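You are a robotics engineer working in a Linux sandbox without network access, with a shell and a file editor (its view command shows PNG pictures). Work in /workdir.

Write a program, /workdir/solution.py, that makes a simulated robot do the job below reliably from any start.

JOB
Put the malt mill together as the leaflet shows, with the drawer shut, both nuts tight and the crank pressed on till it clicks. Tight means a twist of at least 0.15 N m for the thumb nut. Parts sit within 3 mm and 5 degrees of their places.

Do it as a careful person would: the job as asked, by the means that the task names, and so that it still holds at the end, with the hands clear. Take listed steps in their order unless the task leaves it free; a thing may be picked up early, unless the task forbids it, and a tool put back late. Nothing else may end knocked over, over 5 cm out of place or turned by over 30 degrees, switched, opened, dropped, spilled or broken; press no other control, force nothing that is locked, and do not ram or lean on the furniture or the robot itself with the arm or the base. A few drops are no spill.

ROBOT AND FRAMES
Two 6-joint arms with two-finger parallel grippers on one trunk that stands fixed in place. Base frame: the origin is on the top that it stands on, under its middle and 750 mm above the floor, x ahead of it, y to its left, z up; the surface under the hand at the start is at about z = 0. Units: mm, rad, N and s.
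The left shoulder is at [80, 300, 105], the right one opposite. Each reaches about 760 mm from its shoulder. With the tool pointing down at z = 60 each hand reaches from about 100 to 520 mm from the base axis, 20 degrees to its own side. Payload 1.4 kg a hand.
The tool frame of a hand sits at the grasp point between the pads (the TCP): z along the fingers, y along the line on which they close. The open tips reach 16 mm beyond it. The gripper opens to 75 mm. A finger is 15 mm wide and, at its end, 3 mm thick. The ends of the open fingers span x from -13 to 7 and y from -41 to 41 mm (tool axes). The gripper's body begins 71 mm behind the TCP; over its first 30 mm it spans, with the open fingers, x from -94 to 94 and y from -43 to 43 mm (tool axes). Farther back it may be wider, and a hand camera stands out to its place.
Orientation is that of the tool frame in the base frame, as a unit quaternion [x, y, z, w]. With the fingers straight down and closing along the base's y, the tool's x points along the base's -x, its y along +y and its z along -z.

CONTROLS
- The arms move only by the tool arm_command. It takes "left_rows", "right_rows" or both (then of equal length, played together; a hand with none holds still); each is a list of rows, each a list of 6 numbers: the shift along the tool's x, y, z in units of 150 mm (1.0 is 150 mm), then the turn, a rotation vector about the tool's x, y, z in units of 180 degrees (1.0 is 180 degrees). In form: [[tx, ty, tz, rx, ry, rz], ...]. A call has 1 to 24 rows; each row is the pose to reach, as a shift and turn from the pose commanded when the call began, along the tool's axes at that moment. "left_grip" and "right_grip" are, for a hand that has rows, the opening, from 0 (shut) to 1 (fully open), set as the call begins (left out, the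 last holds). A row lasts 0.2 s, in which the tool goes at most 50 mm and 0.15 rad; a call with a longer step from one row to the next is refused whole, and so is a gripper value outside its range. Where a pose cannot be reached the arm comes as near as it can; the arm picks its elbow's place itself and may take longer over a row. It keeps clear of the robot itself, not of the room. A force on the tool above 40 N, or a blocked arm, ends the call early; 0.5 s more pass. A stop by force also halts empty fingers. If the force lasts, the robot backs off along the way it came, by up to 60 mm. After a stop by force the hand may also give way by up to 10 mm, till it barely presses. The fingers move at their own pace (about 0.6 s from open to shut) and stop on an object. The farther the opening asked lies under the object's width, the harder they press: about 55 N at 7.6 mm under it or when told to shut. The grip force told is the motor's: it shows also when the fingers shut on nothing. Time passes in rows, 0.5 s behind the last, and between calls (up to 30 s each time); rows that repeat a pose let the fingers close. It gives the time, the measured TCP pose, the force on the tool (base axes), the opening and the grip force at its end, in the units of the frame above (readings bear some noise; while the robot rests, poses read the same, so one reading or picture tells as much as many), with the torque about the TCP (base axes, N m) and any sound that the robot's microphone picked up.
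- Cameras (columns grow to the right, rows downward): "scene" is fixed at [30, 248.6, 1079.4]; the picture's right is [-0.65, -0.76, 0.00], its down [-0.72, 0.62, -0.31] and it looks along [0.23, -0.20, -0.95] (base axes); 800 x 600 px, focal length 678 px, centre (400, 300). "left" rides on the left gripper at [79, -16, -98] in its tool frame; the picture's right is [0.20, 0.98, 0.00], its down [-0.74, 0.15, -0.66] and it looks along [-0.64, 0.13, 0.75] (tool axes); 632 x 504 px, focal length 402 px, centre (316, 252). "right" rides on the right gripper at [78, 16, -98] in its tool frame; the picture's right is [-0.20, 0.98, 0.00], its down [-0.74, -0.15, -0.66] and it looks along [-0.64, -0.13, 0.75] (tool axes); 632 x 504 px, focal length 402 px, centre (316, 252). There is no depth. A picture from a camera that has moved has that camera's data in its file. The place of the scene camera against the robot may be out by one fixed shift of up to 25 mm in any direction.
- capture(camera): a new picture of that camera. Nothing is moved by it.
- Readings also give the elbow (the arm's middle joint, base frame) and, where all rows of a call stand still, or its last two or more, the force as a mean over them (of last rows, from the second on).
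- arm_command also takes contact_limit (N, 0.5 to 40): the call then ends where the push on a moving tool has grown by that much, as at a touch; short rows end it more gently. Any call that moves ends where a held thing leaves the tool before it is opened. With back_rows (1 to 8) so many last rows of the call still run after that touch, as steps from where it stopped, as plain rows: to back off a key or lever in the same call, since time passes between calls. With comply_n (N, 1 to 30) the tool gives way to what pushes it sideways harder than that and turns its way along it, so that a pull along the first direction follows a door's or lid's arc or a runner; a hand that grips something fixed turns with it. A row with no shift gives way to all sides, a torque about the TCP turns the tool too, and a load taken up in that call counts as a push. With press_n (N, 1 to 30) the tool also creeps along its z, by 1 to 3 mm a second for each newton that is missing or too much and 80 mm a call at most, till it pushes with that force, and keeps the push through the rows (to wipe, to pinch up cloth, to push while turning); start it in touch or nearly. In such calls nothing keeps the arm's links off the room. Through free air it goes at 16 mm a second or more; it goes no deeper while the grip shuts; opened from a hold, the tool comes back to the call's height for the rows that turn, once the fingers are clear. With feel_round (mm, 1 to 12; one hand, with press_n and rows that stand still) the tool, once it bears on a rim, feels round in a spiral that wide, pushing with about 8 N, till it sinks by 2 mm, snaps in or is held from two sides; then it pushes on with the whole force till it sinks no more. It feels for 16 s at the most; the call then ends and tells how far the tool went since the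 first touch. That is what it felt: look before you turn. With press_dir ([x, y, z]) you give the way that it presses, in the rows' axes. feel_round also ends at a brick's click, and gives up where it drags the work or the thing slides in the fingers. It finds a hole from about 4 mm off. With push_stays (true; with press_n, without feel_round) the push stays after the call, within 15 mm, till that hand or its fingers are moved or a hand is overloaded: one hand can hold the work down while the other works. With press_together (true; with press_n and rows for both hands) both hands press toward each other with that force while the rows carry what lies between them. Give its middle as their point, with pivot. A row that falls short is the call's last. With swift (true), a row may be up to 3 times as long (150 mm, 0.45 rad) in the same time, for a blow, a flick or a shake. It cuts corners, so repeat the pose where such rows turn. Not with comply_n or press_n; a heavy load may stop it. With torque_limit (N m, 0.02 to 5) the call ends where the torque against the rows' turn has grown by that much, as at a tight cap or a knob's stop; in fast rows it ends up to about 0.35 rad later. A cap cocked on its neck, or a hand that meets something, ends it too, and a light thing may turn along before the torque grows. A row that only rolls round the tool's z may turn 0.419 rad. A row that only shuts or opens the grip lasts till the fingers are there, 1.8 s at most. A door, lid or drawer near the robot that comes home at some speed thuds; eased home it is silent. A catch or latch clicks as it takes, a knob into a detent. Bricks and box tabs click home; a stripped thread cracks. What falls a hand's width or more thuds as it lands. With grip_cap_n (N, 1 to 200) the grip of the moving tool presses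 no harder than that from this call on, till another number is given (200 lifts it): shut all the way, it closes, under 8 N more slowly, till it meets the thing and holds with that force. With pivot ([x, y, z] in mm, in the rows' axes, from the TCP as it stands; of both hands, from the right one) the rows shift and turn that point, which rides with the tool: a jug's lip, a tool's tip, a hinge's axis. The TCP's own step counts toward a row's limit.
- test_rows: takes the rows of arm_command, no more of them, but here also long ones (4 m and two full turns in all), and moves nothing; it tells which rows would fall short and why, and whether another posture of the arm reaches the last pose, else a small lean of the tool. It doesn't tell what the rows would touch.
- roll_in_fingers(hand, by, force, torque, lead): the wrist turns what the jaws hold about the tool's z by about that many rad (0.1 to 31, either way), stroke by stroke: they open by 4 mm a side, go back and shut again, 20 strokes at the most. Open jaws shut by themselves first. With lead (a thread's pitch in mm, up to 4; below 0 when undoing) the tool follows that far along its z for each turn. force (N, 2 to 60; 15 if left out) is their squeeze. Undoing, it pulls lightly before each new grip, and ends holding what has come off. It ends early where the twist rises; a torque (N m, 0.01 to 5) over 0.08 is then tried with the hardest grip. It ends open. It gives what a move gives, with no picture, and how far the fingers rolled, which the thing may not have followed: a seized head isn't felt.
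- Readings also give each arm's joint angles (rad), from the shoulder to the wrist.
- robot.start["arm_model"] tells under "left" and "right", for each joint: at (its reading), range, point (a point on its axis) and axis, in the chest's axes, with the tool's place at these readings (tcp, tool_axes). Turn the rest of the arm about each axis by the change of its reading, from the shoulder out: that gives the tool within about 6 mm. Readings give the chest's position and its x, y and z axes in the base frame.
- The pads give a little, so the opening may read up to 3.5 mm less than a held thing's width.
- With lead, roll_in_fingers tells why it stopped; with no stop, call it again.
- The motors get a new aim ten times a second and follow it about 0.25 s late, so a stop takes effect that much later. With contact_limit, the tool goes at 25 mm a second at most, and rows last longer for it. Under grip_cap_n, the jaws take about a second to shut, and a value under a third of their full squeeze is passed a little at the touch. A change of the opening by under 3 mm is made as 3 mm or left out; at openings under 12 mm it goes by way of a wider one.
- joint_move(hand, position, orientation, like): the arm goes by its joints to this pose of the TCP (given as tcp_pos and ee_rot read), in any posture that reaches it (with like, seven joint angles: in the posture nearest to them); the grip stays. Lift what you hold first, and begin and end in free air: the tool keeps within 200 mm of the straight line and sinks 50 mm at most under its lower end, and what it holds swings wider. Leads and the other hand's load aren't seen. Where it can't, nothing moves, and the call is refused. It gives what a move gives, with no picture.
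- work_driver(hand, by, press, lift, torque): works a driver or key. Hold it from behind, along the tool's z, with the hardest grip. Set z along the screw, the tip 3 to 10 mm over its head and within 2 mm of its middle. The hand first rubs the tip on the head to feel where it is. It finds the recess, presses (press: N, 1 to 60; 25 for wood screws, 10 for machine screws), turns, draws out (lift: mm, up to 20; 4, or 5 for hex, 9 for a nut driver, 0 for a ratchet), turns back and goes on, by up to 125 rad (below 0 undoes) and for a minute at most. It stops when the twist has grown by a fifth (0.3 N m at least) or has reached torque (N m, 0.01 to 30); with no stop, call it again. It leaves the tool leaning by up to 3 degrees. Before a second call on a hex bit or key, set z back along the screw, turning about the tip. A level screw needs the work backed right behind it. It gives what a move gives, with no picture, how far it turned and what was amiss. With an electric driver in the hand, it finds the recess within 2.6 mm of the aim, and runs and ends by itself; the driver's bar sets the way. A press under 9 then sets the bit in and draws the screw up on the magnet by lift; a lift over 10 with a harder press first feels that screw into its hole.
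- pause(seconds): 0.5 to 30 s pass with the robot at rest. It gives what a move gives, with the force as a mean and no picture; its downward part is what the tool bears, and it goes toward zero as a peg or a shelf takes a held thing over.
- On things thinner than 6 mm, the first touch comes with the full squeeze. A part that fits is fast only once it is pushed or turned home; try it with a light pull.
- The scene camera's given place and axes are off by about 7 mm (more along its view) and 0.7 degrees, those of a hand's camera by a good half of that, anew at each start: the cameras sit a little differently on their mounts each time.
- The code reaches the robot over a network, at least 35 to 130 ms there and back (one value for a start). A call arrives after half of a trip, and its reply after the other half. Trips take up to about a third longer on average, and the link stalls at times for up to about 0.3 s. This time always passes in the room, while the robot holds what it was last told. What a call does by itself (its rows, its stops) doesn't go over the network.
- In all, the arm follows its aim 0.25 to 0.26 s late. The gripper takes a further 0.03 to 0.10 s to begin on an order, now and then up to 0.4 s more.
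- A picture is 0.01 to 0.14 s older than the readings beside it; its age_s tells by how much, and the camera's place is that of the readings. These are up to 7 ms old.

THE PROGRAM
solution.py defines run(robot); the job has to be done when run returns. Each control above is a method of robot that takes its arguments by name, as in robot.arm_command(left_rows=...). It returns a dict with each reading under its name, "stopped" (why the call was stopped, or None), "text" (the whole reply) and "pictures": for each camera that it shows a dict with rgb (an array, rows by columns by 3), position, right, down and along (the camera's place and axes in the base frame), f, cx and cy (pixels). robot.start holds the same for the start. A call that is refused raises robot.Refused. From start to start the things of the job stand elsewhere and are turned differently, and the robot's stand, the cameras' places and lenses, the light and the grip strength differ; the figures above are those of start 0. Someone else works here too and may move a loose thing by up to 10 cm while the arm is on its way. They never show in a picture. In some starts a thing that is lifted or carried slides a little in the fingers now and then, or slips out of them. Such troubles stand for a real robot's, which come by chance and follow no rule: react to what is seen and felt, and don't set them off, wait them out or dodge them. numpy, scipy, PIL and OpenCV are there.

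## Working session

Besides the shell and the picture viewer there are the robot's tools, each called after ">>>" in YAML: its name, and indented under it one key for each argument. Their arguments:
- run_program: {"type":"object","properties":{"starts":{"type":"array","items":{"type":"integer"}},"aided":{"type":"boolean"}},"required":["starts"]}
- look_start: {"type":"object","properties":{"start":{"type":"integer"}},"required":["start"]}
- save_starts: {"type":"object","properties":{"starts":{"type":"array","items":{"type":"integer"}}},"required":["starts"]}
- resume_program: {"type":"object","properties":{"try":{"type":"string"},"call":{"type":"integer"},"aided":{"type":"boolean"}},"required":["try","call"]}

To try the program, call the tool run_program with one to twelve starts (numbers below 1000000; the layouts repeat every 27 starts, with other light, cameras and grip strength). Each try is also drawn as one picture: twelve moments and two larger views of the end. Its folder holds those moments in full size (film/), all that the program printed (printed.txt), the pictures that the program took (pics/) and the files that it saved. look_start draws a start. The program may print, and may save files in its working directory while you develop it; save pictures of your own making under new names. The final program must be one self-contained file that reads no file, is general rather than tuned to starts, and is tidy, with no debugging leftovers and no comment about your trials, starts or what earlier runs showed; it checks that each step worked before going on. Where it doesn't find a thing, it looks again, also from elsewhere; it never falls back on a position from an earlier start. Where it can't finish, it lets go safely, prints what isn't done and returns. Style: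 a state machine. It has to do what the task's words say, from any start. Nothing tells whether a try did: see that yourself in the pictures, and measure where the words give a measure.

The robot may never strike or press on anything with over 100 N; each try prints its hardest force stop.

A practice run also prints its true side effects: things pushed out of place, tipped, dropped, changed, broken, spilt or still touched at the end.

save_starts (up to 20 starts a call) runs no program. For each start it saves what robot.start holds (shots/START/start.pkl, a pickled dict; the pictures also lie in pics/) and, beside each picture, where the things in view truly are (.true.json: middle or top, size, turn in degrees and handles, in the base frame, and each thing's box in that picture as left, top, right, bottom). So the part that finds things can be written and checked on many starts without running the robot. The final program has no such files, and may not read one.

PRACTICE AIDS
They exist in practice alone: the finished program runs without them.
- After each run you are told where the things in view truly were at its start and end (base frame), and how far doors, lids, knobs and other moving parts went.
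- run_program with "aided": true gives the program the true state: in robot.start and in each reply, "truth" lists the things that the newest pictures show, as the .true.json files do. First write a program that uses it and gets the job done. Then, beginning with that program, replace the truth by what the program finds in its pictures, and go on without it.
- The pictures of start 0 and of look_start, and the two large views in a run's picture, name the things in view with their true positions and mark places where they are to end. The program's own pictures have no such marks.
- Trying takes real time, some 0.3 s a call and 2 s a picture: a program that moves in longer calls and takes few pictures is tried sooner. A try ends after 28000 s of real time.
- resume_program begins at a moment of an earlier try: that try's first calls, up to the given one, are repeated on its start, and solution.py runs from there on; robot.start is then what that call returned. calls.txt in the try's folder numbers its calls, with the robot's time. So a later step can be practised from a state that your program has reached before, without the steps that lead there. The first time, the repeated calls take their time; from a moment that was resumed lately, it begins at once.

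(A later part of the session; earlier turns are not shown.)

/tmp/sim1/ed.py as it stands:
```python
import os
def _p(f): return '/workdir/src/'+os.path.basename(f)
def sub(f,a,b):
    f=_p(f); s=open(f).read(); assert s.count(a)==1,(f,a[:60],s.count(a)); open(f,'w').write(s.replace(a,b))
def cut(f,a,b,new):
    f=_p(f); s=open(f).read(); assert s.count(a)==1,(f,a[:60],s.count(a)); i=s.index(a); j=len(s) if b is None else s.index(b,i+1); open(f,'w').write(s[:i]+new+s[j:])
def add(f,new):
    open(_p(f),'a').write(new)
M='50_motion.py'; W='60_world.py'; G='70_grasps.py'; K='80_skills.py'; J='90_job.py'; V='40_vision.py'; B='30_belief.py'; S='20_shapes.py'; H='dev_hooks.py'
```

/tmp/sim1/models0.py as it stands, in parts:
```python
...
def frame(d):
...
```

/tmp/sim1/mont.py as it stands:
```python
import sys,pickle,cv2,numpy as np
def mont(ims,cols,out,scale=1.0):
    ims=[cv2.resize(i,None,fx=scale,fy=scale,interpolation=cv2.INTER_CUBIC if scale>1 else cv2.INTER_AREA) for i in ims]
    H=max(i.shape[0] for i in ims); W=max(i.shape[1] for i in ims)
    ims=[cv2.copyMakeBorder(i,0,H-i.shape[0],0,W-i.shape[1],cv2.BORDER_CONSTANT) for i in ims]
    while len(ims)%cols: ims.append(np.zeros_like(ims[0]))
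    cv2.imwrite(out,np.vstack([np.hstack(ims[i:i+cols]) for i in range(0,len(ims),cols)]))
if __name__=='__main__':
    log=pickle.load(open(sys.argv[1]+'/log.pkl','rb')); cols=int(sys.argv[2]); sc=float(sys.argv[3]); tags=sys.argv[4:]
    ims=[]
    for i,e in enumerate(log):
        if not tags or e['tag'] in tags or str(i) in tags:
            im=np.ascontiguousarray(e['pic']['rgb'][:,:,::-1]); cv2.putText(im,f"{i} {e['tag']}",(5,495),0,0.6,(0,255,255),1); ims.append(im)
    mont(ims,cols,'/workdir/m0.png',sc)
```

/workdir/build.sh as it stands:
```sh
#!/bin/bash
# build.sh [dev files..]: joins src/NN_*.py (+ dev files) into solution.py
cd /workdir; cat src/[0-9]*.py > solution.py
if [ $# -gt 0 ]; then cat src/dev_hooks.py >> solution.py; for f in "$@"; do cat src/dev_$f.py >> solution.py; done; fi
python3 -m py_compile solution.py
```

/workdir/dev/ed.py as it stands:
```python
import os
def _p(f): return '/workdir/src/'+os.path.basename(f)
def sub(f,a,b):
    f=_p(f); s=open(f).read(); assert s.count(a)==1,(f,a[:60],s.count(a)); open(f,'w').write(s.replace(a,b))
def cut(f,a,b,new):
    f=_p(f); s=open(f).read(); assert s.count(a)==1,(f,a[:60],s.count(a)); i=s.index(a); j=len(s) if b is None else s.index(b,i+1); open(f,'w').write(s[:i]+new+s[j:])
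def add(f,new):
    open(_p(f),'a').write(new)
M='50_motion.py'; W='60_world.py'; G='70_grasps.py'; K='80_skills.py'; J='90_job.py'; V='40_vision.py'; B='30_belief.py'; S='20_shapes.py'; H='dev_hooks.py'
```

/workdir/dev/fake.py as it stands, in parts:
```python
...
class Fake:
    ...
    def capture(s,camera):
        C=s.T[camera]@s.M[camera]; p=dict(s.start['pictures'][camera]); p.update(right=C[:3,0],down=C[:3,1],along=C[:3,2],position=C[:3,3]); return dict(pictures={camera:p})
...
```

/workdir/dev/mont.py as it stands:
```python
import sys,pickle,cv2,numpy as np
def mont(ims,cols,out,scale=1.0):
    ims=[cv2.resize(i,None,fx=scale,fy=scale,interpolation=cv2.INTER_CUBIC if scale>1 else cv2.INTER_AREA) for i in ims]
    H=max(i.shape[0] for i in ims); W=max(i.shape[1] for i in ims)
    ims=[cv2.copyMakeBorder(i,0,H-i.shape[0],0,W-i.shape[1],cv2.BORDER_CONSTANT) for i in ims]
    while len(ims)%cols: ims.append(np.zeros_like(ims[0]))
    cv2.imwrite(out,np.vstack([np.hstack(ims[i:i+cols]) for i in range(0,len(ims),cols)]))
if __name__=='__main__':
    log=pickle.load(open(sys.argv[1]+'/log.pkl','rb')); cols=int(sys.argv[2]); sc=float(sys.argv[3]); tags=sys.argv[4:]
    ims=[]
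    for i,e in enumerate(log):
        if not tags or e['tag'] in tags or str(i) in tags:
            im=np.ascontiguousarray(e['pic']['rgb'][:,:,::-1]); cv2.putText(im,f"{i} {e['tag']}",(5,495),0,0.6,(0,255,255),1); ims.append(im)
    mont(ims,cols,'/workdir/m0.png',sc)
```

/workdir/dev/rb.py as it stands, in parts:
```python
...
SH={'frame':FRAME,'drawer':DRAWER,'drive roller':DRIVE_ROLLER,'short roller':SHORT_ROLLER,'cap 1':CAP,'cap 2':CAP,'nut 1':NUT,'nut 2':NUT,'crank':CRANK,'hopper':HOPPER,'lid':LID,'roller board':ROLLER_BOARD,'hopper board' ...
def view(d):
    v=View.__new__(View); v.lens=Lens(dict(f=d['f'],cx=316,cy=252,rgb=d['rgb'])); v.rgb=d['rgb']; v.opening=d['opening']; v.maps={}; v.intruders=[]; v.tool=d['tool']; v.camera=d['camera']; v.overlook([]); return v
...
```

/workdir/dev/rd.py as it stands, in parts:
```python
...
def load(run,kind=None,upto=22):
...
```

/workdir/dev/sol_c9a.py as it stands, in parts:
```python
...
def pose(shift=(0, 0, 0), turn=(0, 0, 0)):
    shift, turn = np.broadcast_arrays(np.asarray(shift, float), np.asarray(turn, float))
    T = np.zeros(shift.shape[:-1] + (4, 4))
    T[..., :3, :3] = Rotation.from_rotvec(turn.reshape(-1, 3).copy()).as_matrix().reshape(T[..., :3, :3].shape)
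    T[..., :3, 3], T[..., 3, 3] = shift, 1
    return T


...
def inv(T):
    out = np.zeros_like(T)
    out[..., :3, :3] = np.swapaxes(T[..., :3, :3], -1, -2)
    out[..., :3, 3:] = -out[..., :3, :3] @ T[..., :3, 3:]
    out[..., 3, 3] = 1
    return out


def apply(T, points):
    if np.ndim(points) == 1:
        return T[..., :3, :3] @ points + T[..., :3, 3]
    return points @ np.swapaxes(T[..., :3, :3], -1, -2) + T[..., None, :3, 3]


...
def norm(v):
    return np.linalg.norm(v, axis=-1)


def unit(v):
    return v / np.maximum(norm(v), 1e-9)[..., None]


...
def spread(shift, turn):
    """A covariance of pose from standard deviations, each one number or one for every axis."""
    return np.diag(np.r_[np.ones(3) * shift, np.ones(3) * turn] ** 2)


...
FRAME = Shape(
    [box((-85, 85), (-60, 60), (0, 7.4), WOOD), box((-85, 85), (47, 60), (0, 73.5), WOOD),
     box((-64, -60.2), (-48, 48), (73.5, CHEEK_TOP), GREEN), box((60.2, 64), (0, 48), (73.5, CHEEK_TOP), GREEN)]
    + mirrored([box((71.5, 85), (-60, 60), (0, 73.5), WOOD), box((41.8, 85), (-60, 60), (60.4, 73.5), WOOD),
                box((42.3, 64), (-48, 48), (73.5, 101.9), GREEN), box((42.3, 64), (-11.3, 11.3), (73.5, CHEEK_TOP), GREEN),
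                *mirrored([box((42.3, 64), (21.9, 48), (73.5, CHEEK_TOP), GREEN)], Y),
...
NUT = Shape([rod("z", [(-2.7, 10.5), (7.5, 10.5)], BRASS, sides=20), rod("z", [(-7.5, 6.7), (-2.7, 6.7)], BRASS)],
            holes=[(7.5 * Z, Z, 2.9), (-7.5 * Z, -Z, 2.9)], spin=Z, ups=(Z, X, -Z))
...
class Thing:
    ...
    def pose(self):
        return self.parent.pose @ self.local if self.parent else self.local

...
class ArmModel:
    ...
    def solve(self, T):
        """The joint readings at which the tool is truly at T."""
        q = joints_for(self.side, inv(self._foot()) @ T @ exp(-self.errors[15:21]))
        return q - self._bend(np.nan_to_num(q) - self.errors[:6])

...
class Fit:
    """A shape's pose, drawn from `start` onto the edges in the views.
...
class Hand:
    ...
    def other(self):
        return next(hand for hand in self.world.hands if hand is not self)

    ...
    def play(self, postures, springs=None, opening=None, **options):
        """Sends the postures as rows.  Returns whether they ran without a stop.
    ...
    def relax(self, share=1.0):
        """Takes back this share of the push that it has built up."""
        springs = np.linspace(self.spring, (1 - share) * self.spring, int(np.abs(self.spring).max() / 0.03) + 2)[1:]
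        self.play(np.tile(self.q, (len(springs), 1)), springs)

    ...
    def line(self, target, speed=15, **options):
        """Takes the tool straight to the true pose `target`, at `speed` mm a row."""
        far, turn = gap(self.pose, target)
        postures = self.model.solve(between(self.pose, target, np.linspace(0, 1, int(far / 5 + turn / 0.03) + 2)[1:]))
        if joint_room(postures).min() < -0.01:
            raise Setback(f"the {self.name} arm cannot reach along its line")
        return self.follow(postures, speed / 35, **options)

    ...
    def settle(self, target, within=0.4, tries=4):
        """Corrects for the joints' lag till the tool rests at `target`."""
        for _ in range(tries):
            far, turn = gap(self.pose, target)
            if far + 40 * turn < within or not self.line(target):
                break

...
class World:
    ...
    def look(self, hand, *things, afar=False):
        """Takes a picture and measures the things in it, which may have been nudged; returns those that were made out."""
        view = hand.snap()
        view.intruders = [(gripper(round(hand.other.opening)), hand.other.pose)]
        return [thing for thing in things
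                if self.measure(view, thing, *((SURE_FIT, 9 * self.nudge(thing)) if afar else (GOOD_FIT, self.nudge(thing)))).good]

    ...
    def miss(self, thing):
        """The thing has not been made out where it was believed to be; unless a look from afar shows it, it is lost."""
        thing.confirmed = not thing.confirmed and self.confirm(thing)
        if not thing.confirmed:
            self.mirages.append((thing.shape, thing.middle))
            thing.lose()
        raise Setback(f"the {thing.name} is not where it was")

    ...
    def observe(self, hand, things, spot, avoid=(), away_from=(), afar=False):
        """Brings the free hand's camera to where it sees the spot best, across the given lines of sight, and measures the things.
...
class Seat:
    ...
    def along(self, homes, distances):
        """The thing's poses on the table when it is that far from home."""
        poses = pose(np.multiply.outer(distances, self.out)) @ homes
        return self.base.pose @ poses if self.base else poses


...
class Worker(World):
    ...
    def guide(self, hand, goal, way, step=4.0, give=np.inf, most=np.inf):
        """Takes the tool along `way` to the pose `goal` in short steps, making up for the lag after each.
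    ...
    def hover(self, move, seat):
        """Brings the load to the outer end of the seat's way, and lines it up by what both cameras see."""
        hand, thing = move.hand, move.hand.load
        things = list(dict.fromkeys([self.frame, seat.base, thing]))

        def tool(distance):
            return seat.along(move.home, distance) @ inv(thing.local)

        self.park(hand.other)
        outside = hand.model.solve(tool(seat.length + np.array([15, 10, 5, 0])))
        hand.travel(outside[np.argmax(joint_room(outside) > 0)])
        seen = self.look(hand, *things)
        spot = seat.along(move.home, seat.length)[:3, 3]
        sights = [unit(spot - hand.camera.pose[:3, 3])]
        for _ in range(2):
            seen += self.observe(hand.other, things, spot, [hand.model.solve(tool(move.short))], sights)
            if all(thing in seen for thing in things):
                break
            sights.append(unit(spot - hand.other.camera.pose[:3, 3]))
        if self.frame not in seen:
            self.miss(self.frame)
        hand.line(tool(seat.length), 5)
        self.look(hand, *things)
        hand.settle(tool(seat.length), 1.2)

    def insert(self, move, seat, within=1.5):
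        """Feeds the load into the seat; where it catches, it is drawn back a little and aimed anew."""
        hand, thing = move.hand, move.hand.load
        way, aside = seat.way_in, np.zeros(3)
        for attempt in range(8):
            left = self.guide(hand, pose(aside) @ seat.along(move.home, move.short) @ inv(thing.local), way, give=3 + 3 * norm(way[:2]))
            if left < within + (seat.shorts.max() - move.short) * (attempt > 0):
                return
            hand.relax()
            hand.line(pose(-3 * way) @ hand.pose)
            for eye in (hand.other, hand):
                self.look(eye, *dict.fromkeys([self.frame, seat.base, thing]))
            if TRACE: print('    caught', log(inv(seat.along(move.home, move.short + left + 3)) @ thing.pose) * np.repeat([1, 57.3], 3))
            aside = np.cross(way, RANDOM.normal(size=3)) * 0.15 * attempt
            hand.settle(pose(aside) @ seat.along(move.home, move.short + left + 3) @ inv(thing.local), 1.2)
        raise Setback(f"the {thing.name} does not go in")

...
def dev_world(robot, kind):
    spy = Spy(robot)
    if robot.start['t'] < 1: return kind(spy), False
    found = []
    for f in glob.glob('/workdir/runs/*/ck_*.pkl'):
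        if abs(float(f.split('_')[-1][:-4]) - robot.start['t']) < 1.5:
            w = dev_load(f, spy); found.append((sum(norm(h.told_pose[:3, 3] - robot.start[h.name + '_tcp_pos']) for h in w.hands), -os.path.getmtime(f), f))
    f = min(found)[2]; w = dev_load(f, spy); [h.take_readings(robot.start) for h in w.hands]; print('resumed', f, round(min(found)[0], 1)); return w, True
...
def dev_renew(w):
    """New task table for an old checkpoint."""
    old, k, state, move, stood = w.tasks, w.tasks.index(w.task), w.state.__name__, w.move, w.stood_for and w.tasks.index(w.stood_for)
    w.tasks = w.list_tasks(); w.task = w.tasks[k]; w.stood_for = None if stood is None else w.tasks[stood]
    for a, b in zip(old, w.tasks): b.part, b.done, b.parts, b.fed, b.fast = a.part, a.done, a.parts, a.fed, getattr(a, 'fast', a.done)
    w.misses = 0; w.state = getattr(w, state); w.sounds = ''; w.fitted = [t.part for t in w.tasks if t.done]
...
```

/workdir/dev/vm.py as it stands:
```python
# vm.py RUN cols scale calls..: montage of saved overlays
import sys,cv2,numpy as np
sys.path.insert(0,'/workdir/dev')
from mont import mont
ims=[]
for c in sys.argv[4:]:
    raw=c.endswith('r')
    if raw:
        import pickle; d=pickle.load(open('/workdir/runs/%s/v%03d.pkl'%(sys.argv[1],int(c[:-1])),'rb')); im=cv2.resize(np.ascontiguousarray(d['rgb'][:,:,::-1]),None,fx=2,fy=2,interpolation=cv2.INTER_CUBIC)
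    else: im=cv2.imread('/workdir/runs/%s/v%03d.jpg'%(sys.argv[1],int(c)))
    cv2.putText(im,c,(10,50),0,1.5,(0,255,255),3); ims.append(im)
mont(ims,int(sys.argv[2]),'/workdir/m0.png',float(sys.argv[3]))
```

```bash
cd /workdir; cat > src/dev_a.py <<'E'
def run(robot):
    w, resumed = dev_world(robot, Job); dev_renew(w)
    move, seat = w.move, w.task.seat; hand, nut = move.hand, move.hand.load
    def tool(d, off): return w.frame.pose @ pose(off) @ inv(w.frame.pose) @ seat.along(move.home, d) @ inv(nut.local)
    def rep(tag):
        w.robot.capture(camera='scene'); t = [(t['centre'], t['tilt']) for t in w.robot.now if 'nut' in t['name'] and t['centre'][2] > 100]
        print('   ', tag, (inv(seat.along(move.home, 0)) @ nut.pose)[:3, 3] @ move.home[:3, :3].T, t, 'F', hand.force.round(), 'lag', hand.lag)
    for off in [(0, 0, 0), (2, 0, 0), (0, 2, 0), (-2, 0, 0), (0, -2, 0), (2.5, 2.5, 0)]:
        hand.line(tool(16, off), 5); w.look(hand, w.frame, nut); hand.settle(tool(16, off), 1)
        w.guide(hand, tool(11, off), seat.way_in); print(off); rep('before')
        hand.play(np.tile(hand.q, (2, 1)), press_n=6, feel_round=4, press_dir=(seat.way_in @ hand.pose[:3, :3]).tolist())
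        print(w.robot.last['text'][:700] if off[0] == 2 else '', w.robot.last['t']); hand.aim, hand.spring = hand.q, np.zeros(6)
        rep('after')
        hand.play(np.tile(hand.q, (2, 1))); rep('rest')
E
./build.sh a
```

```text
(no output)
```

>>> resume_program:
  try: "049_start28"
  call: 359
  aided: true

```text
start 28: the program ran to its end; ended at 711 s after 72 calls; force stops 0; side effects: malt nut0 is still touched; picture: runs/050_start28/film.png
truly, at the start (base frame, mm): malt mill frame middle [297.0, 4.0, 77.0], turned 33.0 degrees; short roller middle [264.0, -264.0, 30.0], turned -88.0 degrees; drive roller middle [289.0, -328.0, 30.0], turned -88.0 degrees; bearing cap middle [417.0, -175.0, 27.0], turned 93.0 degrees; bearing cap middle [438.0, -246.0, 28.0], turned -88.0 degrees; mill hopper middle [436.0, 211.0, 80.0], turned -87.0 degrees; hopper lid middle [459.0, 430.0, 32.0], turned 64.0 degrees; grist drawer middle [257.0, 231.0, 36.0], turned 119.0 degrees; thumb nut middle [225.0, -391.0, 16.0], turned 46.0 degrees; thumb nut middle [267.0, -172.0, 16.0], turned -107.0 degrees; mill crank middle [443.0, -335.0, 19.0], turned 2.0 degrees; hopper board middle [353.0, 283.0, 9.0], turned -87.0 degrees; roller board middle [349.0, -269.0, 20.0], turned -88.0 degrees; malt mill leaflet middle [631.0, -94.0, 133.0], turned -89.0 degrees
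truly, at the end (base frame, mm): malt mill frame middle [229.0, 1.0, 77.0], turned -21.0 degrees; short roller middle [235.0, 17.0, 108.0], turned -111.0 degrees; drive roller middle [244.0, -22.0, 108.0], turned -111.0 degrees; bearing cap middle [179.0, 21.0, 130.0], turned 160.0 degrees; bearing cap middle [278.0, -17.0, 130.0], turned -21.0 degrees; mill hopper middle [436.0, 211.0, 80.0], turned -87.0 degrees; hopper lid middle [459.0, 430.0, 32.0], turned 64.0 degrees; grist drawer middle [219.0, -26.0, 38.0], turned -21.0 degrees; thumb nut middle [181.0, 26.0, 162.0], turned -123.0 degrees; thumb nut middle [267.0, -172.0, 16.0], turned -107.0 degrees; hopper board middle [353.0, 283.0, 9.0], turned -87.0 degrees; roller board middle [349.0, -269.0, 20.0], turned -88.0 degrees
0.01, -0.04]
left_gripper_width: 75.0
left_grasp_force: 0.0
left_joint angles: [0.017, -1.133, 0.0, 2.513, 0.967, 0.485, 0.817]
left_elbow: [-158.9, 304.0, 217.0]
right_tcp_pos: [183.7, 26.7, 181.7]
right_ee_rot: [0.883, -0.377, -0.229, -0.162]
right_contact_force: [1.5, 0.3, 6.6]
right_mean force: [0.32, -0.81, 7.12]
right_ft_torque: [0.02, 0.06, 0.0]
right_gripper_width: 19.5
right_grasp_force: 51.0
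right_joint angles: [1.091, 0.079, 0.0, 1.545, 1.203, 1.089, -1.166]
right_elbow: [79.0, -264.0, 368.1]
right j 608.2
    after [1.5 0.9 9.6] [([182.0, 23.0, 162.0], 4)] F [ 0. -1.  7.] lag [0. 0. 0.]
    rest [1.4 0.7 9.5] [([182.0, 23.0, 162.0], 4)] F [1. 1. 7.] lag [0.1 0.1 0.1]
      left -0.2 off [-1.3  0.2 -0. ] 0.5 lag [ 1.6  0.1 -0.1] F [0. 1. 0.]
(0, 2, 0)
    before [-1.4  1.6 10.9] [([177.0, 25.0, 163.0], 1)] F [0. 1. 0.] lag [ 1.6  0.1 -0.1]
  ! 392 None {'the right tool went since the first touch': [0.5, 0.0, 0.0]}
 633.5
    after [-2.3  2.3  8.5] [([178.0, 26.0, 162.0], 4)] F [ 1. -1.  7.] lag [0. 0. 0.]
    rest [-2.3  2.3  8.5] [([178.0, 26.0, 162.0], 4)] F [ 3.  0. 11.] lag [0. 0. 0.]
      left 0.1 off [-1.2  0.5  0. ] 0.2 lag [ 1.3 -0.7 -0.4] F [-1. -1. -1.]
(-2, 0, 0)
    before [-3.3  0.  11.1] [([175.0, 25.0, 163.0], 1)] F [-1. -1. -1.] lag [ 1.3 -0.7 -0.4]
  ! 405 None {'the right tool went since the first touch': [0.6, -0.2, 0.0]}
 660.5
    after [-3.3  0.7  8.8] [([176.0, 26.0, 162.0], 3)] F [ 0. -1.  7.] lag [0. 0. 0.]
    rest [-3.4  0.7  8.8] [([176.0, 26.0, 162.0], 3)] F [2. 0. 9.] lag [0.1 0.  0. ]
      left 0.3 off [-0.5  1.   0. ] 0.4 lag [ 0.5 -1.1  0.9] F [ 1.  1. -0.]
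(0, -2, 0)
    before [-0.9 -1.2 11.3] [([177.0, 23.0, 163.0], 1)] F [ 1.  1. -0.] lag [ 0.5 -1.1  0.9]
  ! 417 None {'the right tool went since the first touch': [0.7, 0.0, -0.1]}
 685.3
    after [-1.2 -1.   8.7] [([178.0, 24.0, 162.0], 4)] F [ 0. -1.  7.] lag [0. 0. 0.]
    rest [-1.2 -1.   8.7] [([178.0, 24.0, 162.0], 4)] F [ 1. -2.  7.] lag [-0.  0.  0.]
    see 422 r nut 2 q 0.55 a 57 slack 4.7 [ 0.   0.2 -1.1 -3.8 -0.8 -0. ] 
      left 0.3 off [-0.3  0.2  0. ] 0.2 lag [ 0.6 -0.3  0.2] F [0. 2. 1.]
(2.5, 2.5, 0)
    before [ 2.1  2.6 11.3] [([181.0, 25.0, 163.0], 2)] F [0. 2. 1.] lag [ 0.6 -0.3  0.2]
  ! 428 None {'the right tool went since the first touch': [0.3, -0.2, 0.0]}
 710.0
    after [1.8 3.3 8.3] [([181.0, 26.0, 162.0], 3)] F [ 0. -1.  7.] lag [0. 0. 0.]
    rest [2.  3.4 8.3] [([181.0, 26.0, 162.0], 3)] F [-0. -2.  7.] lag [-0.1  0.   0. ]
```

```bash
cd /workdir; head -c 2500 runs/050_start28/printed.txt | grep -vE "^(left|right)_" | cut -c1-400; ls runs/050_start28 | grep jpg
```

```text
resumed /workdir/runs/049_start28/ck_359_561.00.pkl 0.7
      left 0.2 off [-0.2  0.1  0. ] 0.2 lag [ 0.7 -0.5 -0.1] F [0. 2. 1.]
(0, 0, 0)
    before [-0.2  0.1 11.2] [([179.0, 22.0, 164.0], 1)] F [0. 2. 1.] lag [ 0.7 -0.5 -0.1]
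  ! 367 None {'the right tool went since the first touch': [0.6, 0.0, -0.2]}
 583.0
    after [-0.4  0.7  7.8] [([180.0, 23.0, 162.0], 3)] F [ 0. -1.  7.] lag [0. 0. 0.]
    rest [-0.4  0.7  7.8] [([180.0, 23.0, 162.0], 3)] F [ 0. -2.  6.] lag [0. 0. 0.]
      left -0.3 off [-0.5  0.5  0. ] 0.3 lag [ 1.  -0.8 -0.2] F [2. 2. 1.]
(2, 0, 0)
    before [ 1.3  0.2 10.7] [([180.0, 22.0, 162.0], 1)] F [2. 2. 1.] lag [ 1.  -0.8 -0.2]
  ! 380 None {'the right tool went since the first touch': [1.3, 0.2, -0.1]}
t: 608.2
right j 608.2
    after [1.5 0.9 9.6] [([182.0, 23.0, 162.0], 4)] F [ 0. -1.  7.] lag [0. 0. 0.]
    rest [1.4 0.7 9.5] [([182.0, 23.0, 162.0], 4)] F [1. 1. 7.] lag [0.1 0.1 0.1]
      left -0.2 off [-1.3  0.2 -0. ] 0.5 lag [ 1.6  0.1 -0.1] F [0. 1. 0.]
(0, 2, 0)
    before [-1.4  1.6 10.9] [([177.0, 25.0, 163.0], 1)] F [0. 1. 0.] lag [ 1.6  0.1 -0.1]
  ! 392 None {'the right tool went since the first touch': [0.5, 0.0, 0.0]}
 633.5
    after [-2.3  2.3  8.5] [([178.0, 26.0, 162.0], 4)] F [ 1. -1.  7.] lag [0. 0. 0.]
    rest [-2.3  2.3  8.5] [([178.0, 26.0, 162.0], 4)] F [ 3.  0. 11.] lag [0. 0. 0.]
      left 0.1 off [-1.2  0.5  0. ] 0.2 lag [ 1.3 -0.7 -0.4] F [-1. -1. -1.]
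(-2, 0, 0)
    before [-3.3  0.  11.1] [([175.0, 25.0, 163.0], 1)] F [-1. -1. -1.] lag [ 1.3 -0.7 -0.4]
  ! 405 None {'the right tool went since the first touch': [0.6, -0.2, 0.0]}
 660.5
    after [-3.3  0.7  8.8] [([176.0, 26.0, 162.0], 3)] F [ 0. -1.  7.] lag [0. 0. 0.]
    rest [-3.4  0.7  8.8] [([176.0, 26.0, 162.0], 3)] F [2. 0. 9.] lag [0.1 0.  0. ]
      left 0.3 off [-0.5  
v361.jpg
v372.jpg
v385.jpg
v397.jpg
v410.jpg
v422.jpg
```

```bash
cd /workdir; ls runs/049_start28/pics | sed -n 1,12p | tr '\n' ' '; f=$(ls runs/049_start28/pics/*right.json | sed -n 30p); echo $f; cat $f | cut -c1-600; cat dev/rb.py | head -30; python3 - <<'E'
import json
d=json.load(open('/workdir/shots/0/pics/000_scene.true.json')) if 0 else None
import glob; f=glob.glob('/workdir/shots/0/**/*scene.true.json',recursive=True)[0]; d=json.load(open(f)); print([t for t in (d if isinstance(d,list) else d['things']) if 'nut' in t['name']])
E
```

```text
000_left.json 000_left.png 000_right.json 000_right.png 000_scene.json 000_scene.png 008_left.json 008_left.png 010_left.json 010_left.png 013_left.json 013_left.png runs/049_start28/pics/311_right.json
{"position": [118.3, -74.3, 271.5], "right": [-0.8586, 0.5104, 0.0482], "down": [0.2982, 0.4208, 0.8567], "along": [0.417, 0.7499, -0.5135], "f": 401.5, "cx": 316.0, "cy": 252.0, "age_s": 0.033}
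# roller fit benchmark on seated rollers
from rd import *
import types,os
np.set_printoptions(precision=2,suppress=True,linewidth=170)
SH={'frame':FRAME,'drawer':DRAWER,'drive roller':DRIVE_ROLLER,'short roller':SHORT_ROLLER,'cap 1':CAP,'cap 2':CAP,'nut 1':NUT,'nut 2':NUT,'crank':CRANK,'hopper':HOPPER,'lid':LID,'roller board':ROLLER_BOARD,'hopper board':HOPPER_BOARD,'leaflet':LEAFLET}
def view(d):
    v=View.__new__(View); v.lens=Lens(dict(f=d['f'],cx=316,cy=252,rgb=d['rgb'])); v.rgb=d['rgb']; v.opening=d['opening']; v.maps={}; v.intruders=[]; v.tool=d['tool']; v.camera=d['camera']; v.overlook([]); return v
class B:
    def cov(s,J): return J
fake=types.SimpleNamespace(belief=B())
def cases():
    out=[]
    for f in sorted(glob.glob('/workdir/runs/04[4-8]*/v*.pkl')):
        d=pickle.load(open(f,'rb')); th=d['things']
        if 'frame' not in th or 'hopper' in th and th['hopper'][2,3]>60: continue
        for n,y in (('drive roller',-SLOT_Y),('short roller',SLOT_Y)):
            if n in th and norm((inv(th['frame'])@th[n])[:3,3]-(0,y,AXLE_Z))<5 and norm(d['tool'][:3,3]-th[n][:3,3])>25:
                v=view(d); sol=[(SH[k],T) for k,T in th.items() if k!='frame']
                fit=World.match(fake,[v],FRAME,th['frame'],spread(.7,.004),sol)
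                if fit.quality<.45 or fit.amount<150: continue
                sol=[(SH[k],fit.pose@inv(th['frame'])@T) for k,T in th.items() if k!=n]; T=fit.pose@pose((0,y,AXLE_Z))
                if len(v.outline(SH[n],T,v.blockers(sol)))>45: out.append((f,n,T,sol))
    return out
if __name__=="__main__":
    if len(sys.argv)>2: S.PAR[:]=eval(sys.argv[2])
    if not os.path.exists('rb.pkl'):
        c=cases(); pickle.dump([(f,n,T,[(next(k for k in SH if SH[k] is s),P) for s,P in sol]) for f,n,T,sol in c],open('rb.pkl','wb'))
    c=pickle.load(open('rb.pkl','rb')); rng=np.random.default_rng(1); c=[c[i] for i in rng.permutation(len(c))[:int(sys.argv[1])]]; res=[]
    for f,n,T,sol in c:
        v=view(pickle.load(open(f,'rb'))); sol=[(SH[k],P) for k,P in sol]; row=[]
[{'name': 'thumb nut', 'centre': [395.0, -145.0, 9.0], 'size': [22.0, 21.0, 15.0], 'yaw': 5.0, 'tilt': 14, 'foot_top_z': [-1.0, 19.0], 'box': [431, 200, 444, 213]}, {'name': 'thumb nut', 'centre': [333.0, -191.0, 16.0], 'size': [22.0, 21.0, 15.0], 'yaw': -26.0, 'tilt': 0, 'foot_top_z': [8.0, 23.0], 'box': [476, 207, 489, 221]}]
```

```bash
cd /workdir/dev; export OMP_NUM_THREADS=1 OPENBLAS_NUM_THREADS=1; cat > nb.py <<'E'
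# depth bias of nut fits: nuts on their studs against the frame
from rb import *
def free(v,sh,T,sol,s=3): return Fit(sh,T,T,sh.moves@spread(s,s/sh.radius/3)@sh.moves,[v],sol,spread(.01,1e-4))
res={}
for f in sorted(glob.glob('/workdir/runs/04[4-9]*/v*.pkl')):
    d=pickle.load(open(f,'rb')); th=d['things']
    if 'frame' not in th: continue
    for n in ('nut 1','nut 2'):
        if n not in th: continue
        p=(inv(th['frame'])@th[n])[:3,3]
        if abs(abs(p[0])-53)<2 and abs(p[1])<2 and 150<p[2]<160 and norm(d['camera'][:3,3]-th[n][:3,3])<260 and d['opening']>25:
            v=view(d); F=free(v,FRAME,th['frame'],[(SH[k],T) for k,T in th.items() if k!='frame']); N=free(v,NUT,th[n],[(SH[k],T) for k,T in th.items() if k!=n])
            if F.quality<.35 or N.quality<.35 or F.amount<60 or N.amount<30: continue
            s=unit((inv(F.pose)@N.pose)[:3,3]-(inv(F.pose)@v.camera)[:3,3]); o=(inv(F.pose)@N.pose)[:2,3]-(53*np.sign(p[0]),0); h=norm(s[:2])
            J=np.r_[np.linalg.inv(F.information+1e-6*np.eye(6))]
            res.setdefault(f.split('/')[3],[]).append((o@unit(s[:2])/h,np.cross(np.r_[unit(s[:2]),0],np.r_[o,0])[2],norm(d['camera'][:3,3]-th[n][:3,3]),F.amount,N.quality,h))
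for k,r in res.items():
    r=np.array(r); print(k,len(r),'depth %.1f +- %.1f'%(np.median(r[:,0]),r[:,0].std()),'side %.1f +- %.1f'%(np.median(r[:,1]),r[:,1].std()),r[:,2:].mean(0)); print('    ',r[:,0].round(1))
E
./../build.sh 0; python3 nb.py
```

```text
044_start13 9 depth -1.0 +- 0.6 side -0.1 +- 0.2 [151.57 137.56   0.45   0.83]
     [-0.1 -0.3 -1.2 -1.  -1.  -0.  -0.  -1.7 -1.6]
044_start2 23 depth -0.4 +- 0.8 side -0.1 +- 0.2 [179.05 166.86   0.54   0.84]
     [-0.   2.5 -0.   0.2 -0.3 -0.3 -0.5 -0.1 -0.5 -0.6  1.8 -0.4 -1.1 -0.4 -1.  -0.4 -1.1 -0.7 -0.7 -1.  -0.1  0.3  0.3]
044_start7 7 depth -0.8 +- 0.4 side 0.1 +- 0.1 [141.19 149.95   0.62   0.88]
     [ 0.1 -0.8 -0.9 -0.7 -1.  -1.5 -0.8]
048_start3 15 depth -0.1 +- 0.6 side -0.0 +- 0.1 [161.82 139.96   0.56   0.78]
     [ 1.3 -0.2 -0.6 -0.6 -0.4 -0.2 -0.1 -0.3  1.1  1.3 -0.3  0.1  0.8 -0.  -0. ]
049_start12 4 depth -0.6 +- 0.5 side 0.1 +- 0.2 [191.67 136.34   0.67   0.74]
     [ 0.2 -1.1 -0.6 -0.5]
049_start28 8 depth -0.7 +- 0.6 side -0.0 +- 0.2 [144.93 161.97   0.53   0.75]
     [ 0.9 -0.  -0.6 -0.9 -1.2 -0.9 -0.  -0.7]
049_start34 27 depth -1.5 +- 0.6 side -0.1 +- 0.1 [172.65 149.55   0.56   0.93]
     [ 0.1 -1.6 -1.2 -1.1 -1.4 -1.5 -0.2 -1.5 -1.3 -1.5 -1.6 -1.4 -1.8 -1.1 -2.  -1.5 -1.5 -1.6 -1.9 -1.9 -2.3 -1.9 -2.3 -0.3 -2.7 -2.5 -0.9]
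049_start40 13 depth -0.8 +- 0.4 side 0.1 +- 0.1 [175.71 134.82   0.51   0.87]
     [-0.8 -1.1 -1.1 -1.5 -0.6 -1.  -0.5 -0.6 -0.3 -0.5 -0.2 -0.8 -1.4]
```

```bash
cd /workdir/dev; export OMP_NUM_THREADS=1 OPENBLAS_NUM_THREADS=1; cat > nc.py <<'E'
from rb import *
def free(v,sh,T,sol,s=3): return Fit(sh,T,T,sh.moves@spread(s,s/sh.radius/3)@sh.moves,[v],sol,spread(.01,1e-4))
for f in sys.argv[2:]:
    d=pickle.load(open('/workdir/runs/%s.pkl'%f,'rb')); th=d['things']; v=view(d); n=sys.argv[1]
    F=free(v,FRAME,th['frame'],[(SH[k],T) for k,T in th.items() if k!='frame']); N=free(v,NUT,th[n],[(SH[k],T) for k,T in th.items() if k!=n])
    stud=np.array([53*np.sign((inv(th['frame'])@th[n])[0,3]),0,152.2]); s=unit((inv(F.pose)@N.pose)[:3,3]-(inv(F.pose)@v.camera)[:3,3])
    print(f,'believed',(inv(th['frame'])@th[n])[:3,3]-stud,'free',(inv(F.pose)@N.pose)[:3,3]-stud,'sight',s,'F q%.2f a%d'%(F.quality,F.amount),apply(inv(th['frame'])@F.pose,stud)-stud,'N q%.2f a%d'%(N.quality,N.amount),(inv(th['frame'])@N.pose-inv(th['frame'])@th[n])[:3,3],'in tool',(inv(d['tool'])@th[n])[:3,3])
E
python3 nc.py "nut 2" 049_start28/v{339,341,347,351,353,355} 050_start28/v{361,372,385,397,410,422} | sed 's/  */ /g'; python3 vm.py 049_start28 2 0.6 353 355
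```

```text
049_start28/v339 believed [ 82.59 -366.61 -135.1 ] free [ 82.68 -366.81 -135.34] sight [ 0.38 -0.71 -0.59] F q0.00 a0 [0. 0. 0.] N q0.66 a70 [ 0.08 -0.2 -0.24] in tool [ 4.61 -0.8 67.4 ]
049_start28/v341 believed [ 82.7 -366.63 -135.31] free [ 82.6 -366.4 -135.25] sight [ 0.4 -0.78 -0.49] F q0.00 a0 [ 0. -0. 0.] N q0.64 a76 [-0.1 0.23 0.06] in tool [ 3.89 1.37 28.19]
049_start28/v347 believed [ 82.59 -366.71 -101.98] free [ 82.29 -366.07 -101.68] sight [ 0.42 -0.81 -0.42] F q0.00 a0 [0. 0. 0.] N q0.63 a54 [-0.3 0.63 0.3 ] in tool [ 0.25 -0. 12.81]
049_start28/v351 believed [ 0.18 -0.67 35.97] free [ 0.66 -1.72 36.41] sight [-0.71 0.57 -0.42] F q0.50 a46 [-0.13 0.53 -0.14] N q0.61 a54 [ 0.47 -0.4 0.31] in tool [ 0.35 0.05 12.65]
049_start28/v353 believed [-0.77 -0.82 34.88] free [-1.56 0.5 35.14] sight [ 0.85 -0.45 -0.29] F q0.54 a255 [ 0.43 -0.67 -0.24] N q0.39 a54 [-0.3 0.55 0.02] in tool [ -5.04 -12.56 130.96]
049_start28/v355 believed [-2.39 -0.27 18.4 ] free [-0.86 -2.43 19.6 ] sight [-0.71 0.56 -0.42] F q0.44 a58 [-0.13 0.77 -0.26] N q0.59 a54 [ 1.47 -1.35 0.94] in tool [-0.45 -0.15 13.79]
050_start28/v361 believed [-1.26 0.88 16.05] free [-0.72 -0.35 16.55] sight [-0.72 0.56 -0.42] F q0.53 a59 [0.37 0.21 0.17] N q0.56 a54 [ 0.98 -1.01 0.67] in tool [-0.37 -0.09 13.65]
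050_start28/v372 believed [ 1.85 -3.11 10.38] free [ 2.67 -3.71 9.47] sight [-0.7 0.56 -0.45] F q0.62 a48 [ 0.16 -0.11 0.14] N q0.60 a54 [ 0.99 -0.71 -0.78] in tool [ 0.03 -0.05 13.6 ]
050_start28/v385 believed [ 1.92 -1.61 7.95] free [ 1.75 -1.79 7.9 ] sight [-0.7 0.55 -0.45] F q0.62 a45 [ 0.32 -0.04 0.19] N q0.59 a55 [ 0.2 -0.21 0.13] in tool [ 1.83 0.06 14.76]
050_start28/v397 believed [-2.8 -8.68 11.13] free [-2.88 -8.9 11.24] sight [-0.71 0.54 -0.46] F q0.54 a51 [-0.01 0.12 -0.11] N q0.60 a54 [-0.01 -0.1 0.02] in tool [ 1.9 0.11 14.68]
050_start28/v410 believed [-0.94 -8.74 11.2 ] free [-0.94 -8.9 11.27] sight [-0.7 0.55 -0.46] F q0.60 a54 [ 0.26 -0.04 0.13] N q0.59 a55 [ 0.34 -0.19 0.2 ] in tool [ 1.98 0.11 14.57]
050_start28/v422 believed [ 1.75 -1.02 8.72] free [ 1.39 -0.75 8.48] sight [-0.7 0.55 -0.44] F q0.62 a44 [ 0.22 -0.16 0.16] N q0.55 a57 [-0.12 0.13 -0.08] in tool [ 2.74 0.17 15.4 ]
```

View /workdir/m0.png

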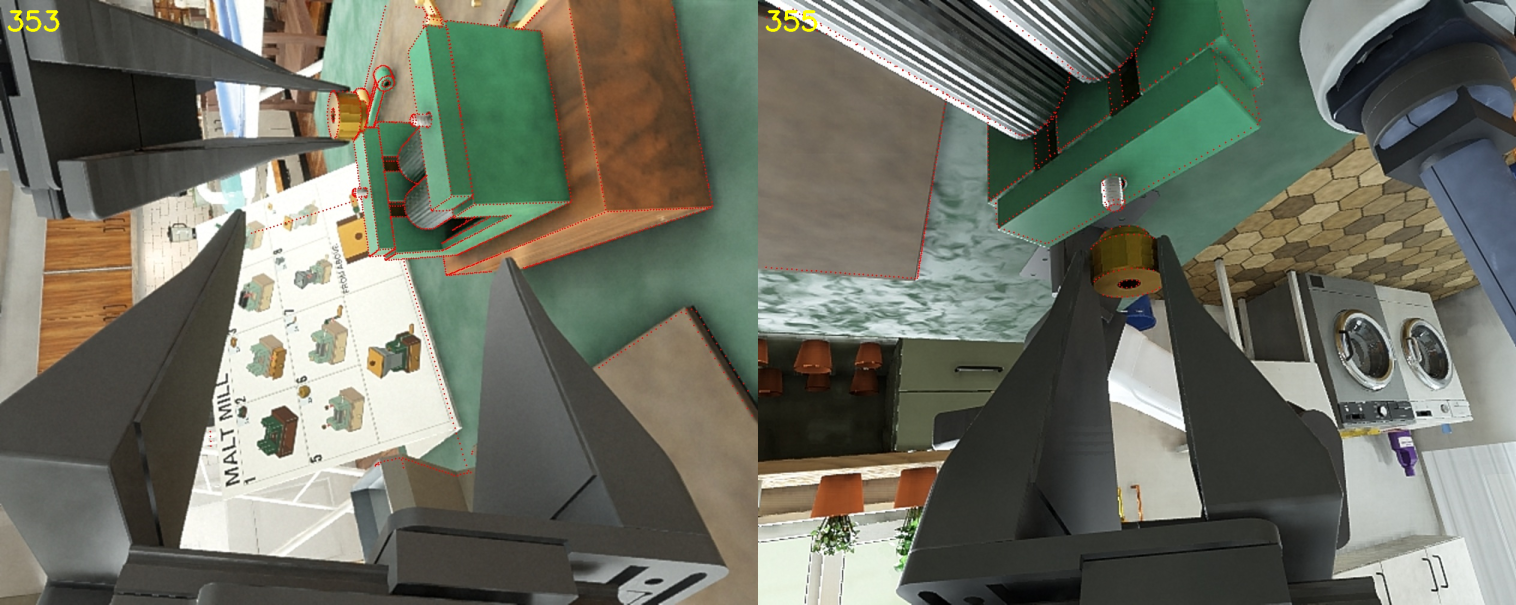

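```bash
cd /workdir/dev; cat > e95.py <<'E'
from ed import *
cut(K,'''        sights = [unit(spot - hand.camera.pose[:3, 3])]
        for _ in range(2):''','''    def insert(''','''        sight = unit(spot - hand.camera.pose[:3, 3])
        sights = [unit(sight - k * (sight @ seat.way_in) * seat.way_in) for k in range(3)]      # the second look is to be from the side
        for _ in range(2):
            seen += self.observe(hand.other, things, spot, [hand.model.solve(tool(move.short))], sights)
            if all(thing in seen for thing in things):
                break
            sights.append(unit(spot - hand.other.camera.pose[:3, 3]))
        if self.frame not in seen:
            self.miss(self.frame)
        hand.line(tool(seat.length), 5)
        for eye in (hand.other, hand):
            self.look(eye, *things)
        hand.settle(tool(seat.length), 1.2)

''')
E
python3 e95.py; cd ..; cat > src/dev_a.py <<'E'
def run(robot):
    w, resumed = dev_world(robot, Job); dev_renew(w)
    move, seat = w.move, w.task.seat; hand, nut = move.hand, move.hand.load; seat.length = 14
    def tool(d, off): return w.frame.pose @ pose(off) @ inv(w.frame.pose) @ seat.along(move.home, d) @ inv(nut.local)
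    def rep(tag):
        w.robot.capture(camera='scene'); t = [(t['centre'], t['tilt']) for t in w.robot.now if 'nut' in t['name'] and t['centre'][2] > 100]
        print('   ', tag, (inv(seat.along(move.home, 0)) @ nut.pose)[:3, 3] @ move.home[:3, :3].T, t, 'F', hand.force.round(), 'lag', hand.lag)
    hand.line(tool(25, (0, 0, 0)), 5); w.hover(move, seat); way = seat.way_in
    for off in [(0, 0, 0), (0, 0, 0), (1, 0, 0), (0, 1, 0), (-1, 0, 0), (0, -1, 0), (1.5, 1.5, 0), (0, 0, 0), (-1.5, -1.5, 0), (2, 0, 0)]:
        print(off); hand.settle(tool(12, off), 0.9)
        w.guide(hand, tool(4, off), way, give=3); rep('down')
        hand.relax(); rep('relaxed'); T = hand.pose; at = []
        for s in (6, -6, 0):
            hand.play(np.tile(hand.model.solve(T @ pose(s * Y)), (3, 1)), np.zeros(6)); at.append(((inv(T) @ hand.pose)[1, 3].round(1), (hand.pose - T)[2, 3].round(1), (hand.force @ T[:3, 1]).round()))
        rep('wiggled %s' % np.array(at).ravel()); hand.spring = np.zeros(6)
        hand.line(pose(-5 * way) @ hand.pose, 4); hand.settle(tool(12, (0, 0, 0)), 1.5, 2)
        for eye in (hand.other, hand): w.look(eye, w.frame, nut)
E
./build.sh a
```

```text
(no output)
```

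>>> resume_program:
  try: "049_start28"
  call: 359
  aided: true

```text
start 28: the program crashed; ended at 641 s after 91 calls; force stops 0; side effects: none; picture: runs/051_start28/film.png
truly, at the start (base frame, mm): malt mill frame middle [297.0, 4.0, 77.0], turned 33.0 degrees; short roller middle [264.0, -264.0, 30.0], turned -88.0 degrees; drive roller middle [289.0, -328.0, 30.0], turned -88.0 degrees; bearing cap middle [417.0, -175.0, 27.0], turned 93.0 degrees; bearing cap middle [438.0, -246.0, 28.0], turned -88.0 degrees; mill hopper middle [436.0, 211.0, 80.0], turned -87.0 degrees; hopper lid middle [459.0, 430.0, 32.0], turned 64.0 degrees; grist drawer middle [257.0, 231.0, 36.0], turned 119.0 degrees; thumb nut middle [225.0, -391.0, 16.0], turned 46.0 degrees; thumb nut middle [267.0, -172.0, 16.0], turned -107.0 degrees; mill crank middle [443.0, -335.0, 19.0], turned 2.0 degrees; hopper board middle [353.0, 283.0, 9.0], turned -87.0 degrees; roller board middle [349.0, -269.0, 20.0], turned -88.0 degrees; malt mill leaflet middle [631.0, -94.0, 133.0], turned -89.0 degrees
truly, at the end (base frame, mm): malt mill frame middle [226.0, 2.0, 77.0], turned -21.0 degrees; short roller middle [231.0, 19.0, 108.0], turned -111.0 degrees; drive roller middle [241.0, -21.0, 108.0], turned -111.0 degrees; bearing cap middle [176.0, 22.0, 130.0], turned 159.0 degrees; bearing cap middle [275.0, -16.0, 130.0], turned -21.0 degrees; mill hopper middle [436.0, 211.0, 80.0], turned -87.0 degrees; hopper lid middle [459.0, 430.0, 32.0], turned 64.0 degrees; grist drawer middle [215.0, -26.0, 38.0], turned -21.0 degrees; thumb nut middle [176.0, 22.0, 159.0], turned -118.0 degrees; thumb nut middle [267.0, -172.0, 16.0], turned -107.0 degrees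; mill crank middle [443.0, -335.0, 19.0], turned 2.0 degrees; hopper board middle [353.0, 283.0, 9.0], turned -87.0 degrees; roller board middle [349.0, -269.0, 20.0], turned -88.0 degrees
4 -3.5] F [  1.   5. -17.]
    down [-2.8  0.3  8. ] [([178.0, 16.0, 161.0], 1)] F [  1.   5. -17.] lag [ 3.7 -1.4 -3.5]
    relaxed [-3.1  0.8  8.3] [([178.0, 16.0, 161.0], 1)] F [  2.   2. -25.] lag [ 0.1 -0.5 -0.3]
    wiggled [ 2.3  0.3 -5.  -0.8  1.8  6.   1.   1.2 -6. ] [-3.7 -0.1  9.6] [([178.0, 16.0, 162.0], 1)] F [  3.   5. -20.] lag [ 0.7  0.8 -1.1]
    see 424 l nut 2 q 0.31 a 50 slack 2.9 [-0.5 -0.6 -2.2 -0.3 -0.   0. ] 
    see 425 r frame q 0.12 a 46 slack 2.9 [ 3.2 -0.1 -0.9  0.  -0.  -0.1] BAD
(0, 1, 0)
      left 0.0 off [-3.7  0.2 -0. ] 1.0 lag [ 6.  -0.3 -1. ] F [ -4.  -0. -17.]
    down [-3.8 -0.1  4.1] [([175.0, 17.0, 160.0], 0)] F [ -4.  -0. -17.] lag [ 6.  -0.3 -1. ]
    relaxed [-5.1  0.4  4.6] [([175.0, 17.0, 160.0], 0)] F [ -2.  -4. -25.] lag [ 1.1 -0.9 -0.5]
    wiggled [ 1.3  0.3 -5.  -3.5  0.5  7.  -2.   0.7 -4. ] [-7.1  3.9  5.3] [([175.0, 21.0, 160.0], 0)] F [  2.   3. -15.] lag [ 0.8 -3.9 -0.8]
    see 448 l frame q 0.38 a 220 slack 3.7 [-2.3  2.1  0.7  0.2  0.6 -0.9] 
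    see 448 l nut 2 q 0.43 a 50 slack 4.6 [ 2.3 -0.8 -3.3 -0.4 -0.4 -0. ] 
    see 449 r frame q 0.13 a 50 slack 3.3 [-1.1  0.7  0.1 -0.1  0.1  0.1] BAD
(-1, 0, 0)
  ! 450 stopped in row 2 (right hand): the held thing left the tool; the commanded pose is now the measured one {}
Traceback (most recent call last):
  File "solution.py", line 2684, in run
    print(off); hand.settle(tool(12, off), 0.9)
                ~~~~~~~~~~~^^^^^^^^^^^^^^^^^^^^
  File "solution.py", line 1104, in settle
    if far + 40 * turn < within or not self.line(target):
                                       ~~~~~~~~~^^^^^^^^
  File "solution.py", line 1092, in line
    return self.follow(postures, speed / 35, **options)
           ~~~~~~~~~~~^^^^^^^^^^^^^^^^^^^^^^^^^^^^^^^^^
  File "solution.py", line 1050, in follow
    return self.play(np.stack([np.interp(marks, gone, column) for column in dense.T], -1), **options)
           ~~~~~~~~~^^^^^^^^^^^^^^^^^^^^^^^^^^^^^^^^^^^^^^^^^^^^^^^^^^^^^^^^^^^^^^^^^^^^^^^^^^^^^^^^^
  File "solution.py", line 1036, in play
    self.world.hear(reply)
    ~~~~~~~~~~~~~~~^^^^^^^
  File "solution.py", line 1210, in hear
    raise Setback(f"the {thing.name} slipped out of the fingers")
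<run_path>.Setback: the nut 2 slipped out of the fingers
```

```bash
cd /workdir; grep -v "left " runs/051_start28/printed.txt | sed 's/  */ /g' | cut -c1-190
```

```text
resumed /workdir/runs/049_start28/ck_359_561.00.pkl 0.7
 see 365 l nut 2 q 0.38 a 47 slack 1.4 [-0.8 -0.9 -0.6 -0.1 0. -0. ] 
(0, 0, 0)
 down [-0.7 -0.6 5.7] [([180.0, 20.0, 159.0], 0)] F [ 2. 0. 10.] lag [ 0.9 0.8 -3.7]
 relaxed [-0.8 -0.6 6.4] [([180.0, 20.0, 159.0], 0)] F [2. 2. 4.] lag [ 0.1 0.1 -0.8]
 wiggled [ 0.7 0.3 -7. -1.6 -0.2 5. 0. 0.2 -4. ] [-0.9 -0.5 6.6] [([180.0, 20.0, 159.0], 0)] F [3. 2. 2.] lag [ 0.1 -0.1 -0.2]
 see 388 l nut 2 q 0.42 a 47 slack 6.6 [ 0.2 -1.1 -3. -0. -1.4 0. ] 
(0, 0, 0)
 down [-1.5 -3.2 6.8] [([178.0, 17.0, 160.0], 0)] F [ 2. 2. -13.] lag [ 4. 2.6 -3.6]
 relaxed [-2.2 -3.1 7.2] [([178.0, 17.0, 160.0], 0)] F [ 2. 3. -22.] lag [ 0.6 -0.2 -0.5]
 wiggled [ 3.7 0.6 -8. -0.3 1.6 3. 1.1 0.9 -5. ] [-2.5 -4.3 8.2] [([177.0, 17.0, 160.0], 0)] F [ 2. 5. -19.] lag [ 0.7 0.9 -0.8]
 see 406 l frame q 0.43 a 222 slack 8.8 [-0.2 -3.5 2.5 -0.2 0.6 1.9] 
 see 407 r frame q 0.23 a 54 slack 3.1 [-2.4 1.7 -0.7 -0. 0.1 -0. ] BAD
(1, 0, 0)
 down [-2.8 0.3 8. ] [([178.0, 16.0, 161.0], 1)] F [ 1. 5. -17.] lag [ 3.7 -1.4 -3.5]
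 relaxed [-3.1 0.8 8.3] [([178.0, 16.0, 161.0], 1)] F [ 2. 2. -25.] lag [ 0.1 -0.5 -0.3]
 wiggled [ 2.3 0.3 -5. -0.8 1.8 6. 1. 1.2 -6. ] [-3.7 -0.1 9.6] [([178.0, 16.0, 162.0], 1)] F [ 3. 5. -20.] lag [ 0.7 0.8 -1.1]
 see 424 l nut 2 q 0.31 a 50 slack 2.9 [-0.5 -0.6 -2.2 -0.3 -0. 0. ] 
 see 425 r frame q 0.12 a 46 slack 2.9 [ 3.2 -0.1 -0.9 0. -0. -0.1] BAD
(0, 1, 0)
 down [-3.8 -0.1 4.1] [([175.0, 17.0, 160.0], 0)] F [ -4. -0. -17.] lag [ 6. -0.3 -1. ]
 relaxed [-5.1 0.4 4.6] [([175.0, 17.0, 160.0], 0)] F [ -2. -4. -25.] lag [ 1.1 -0.9 -0.5]
 wiggled [ 1.3 0.3 -5. -3.5 0.5 7. -2. 0.7 -4. ] [-7.1 3.9 5.3] [([175.0, 21.0, 160.0], 0)] F [ 2. 3. -15.] lag [ 0.8 -3.9 -0.8]
 see 448 l frame q 0.38 a 220 slack 3.7 [-2.3 2.1 0.7 0.2 0.6 -0.9] 
 see 448 l nut 2 q 0.43 a 50 slack 4.6 [ 2.3 -0.8 -3.3 -0.4 -0.4 -0. ] 
 see 449 r frame q 0.13 a 50 slack 3.3 [-1.1 0.7 0.1 -0.1 0.1 0.1] BAD
(-1, 0, 0)
Traceback (most recent call last):
 File "solution.py", line 2684, in run
 print(off); hand.settle(tool(12, off), 0.9)
 ~~~~~~~~~~~^^^^^^^^^^^^^^^^^^^^
 File "solution.py", line 1104, in settle
 if far + 40 * turn < within or not self.line(target):
 ~~~~~~~~~^^^^^^^^
 File "solution.py", line 1092, in line
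 return self.follow(postures, speed / 35, **options)
 ~~~~~~~~~~~^^^^^^^^^^^^^^^^^^^^^^^^^^^^^^^^^
 File "solution.py", line 1050, in follow
 return self.play(np.stack([np.interp(marks, gone, column) for column in dense.T], -1), **options)
 ~~~~~~~~~^^^^^^^^^^^^^^^^^^^^^^^^^^^^^^^^^^^^^^^^^^^^^^^^^^^^^^^^^^^^^^^^^^^^^^^^^^^^^^^^^
 File "solution.py", line 1036, in play
 self.world.hear(reply)
 ~~~~~~~~~~~~~~~^^^^^^^
 File "solution.py", line 1210, in hear
 raise Setback(f"the {thing.name} slipped out of the fingers")
<run_path>.Setback: the nut 2 slipped out of the fingers
```

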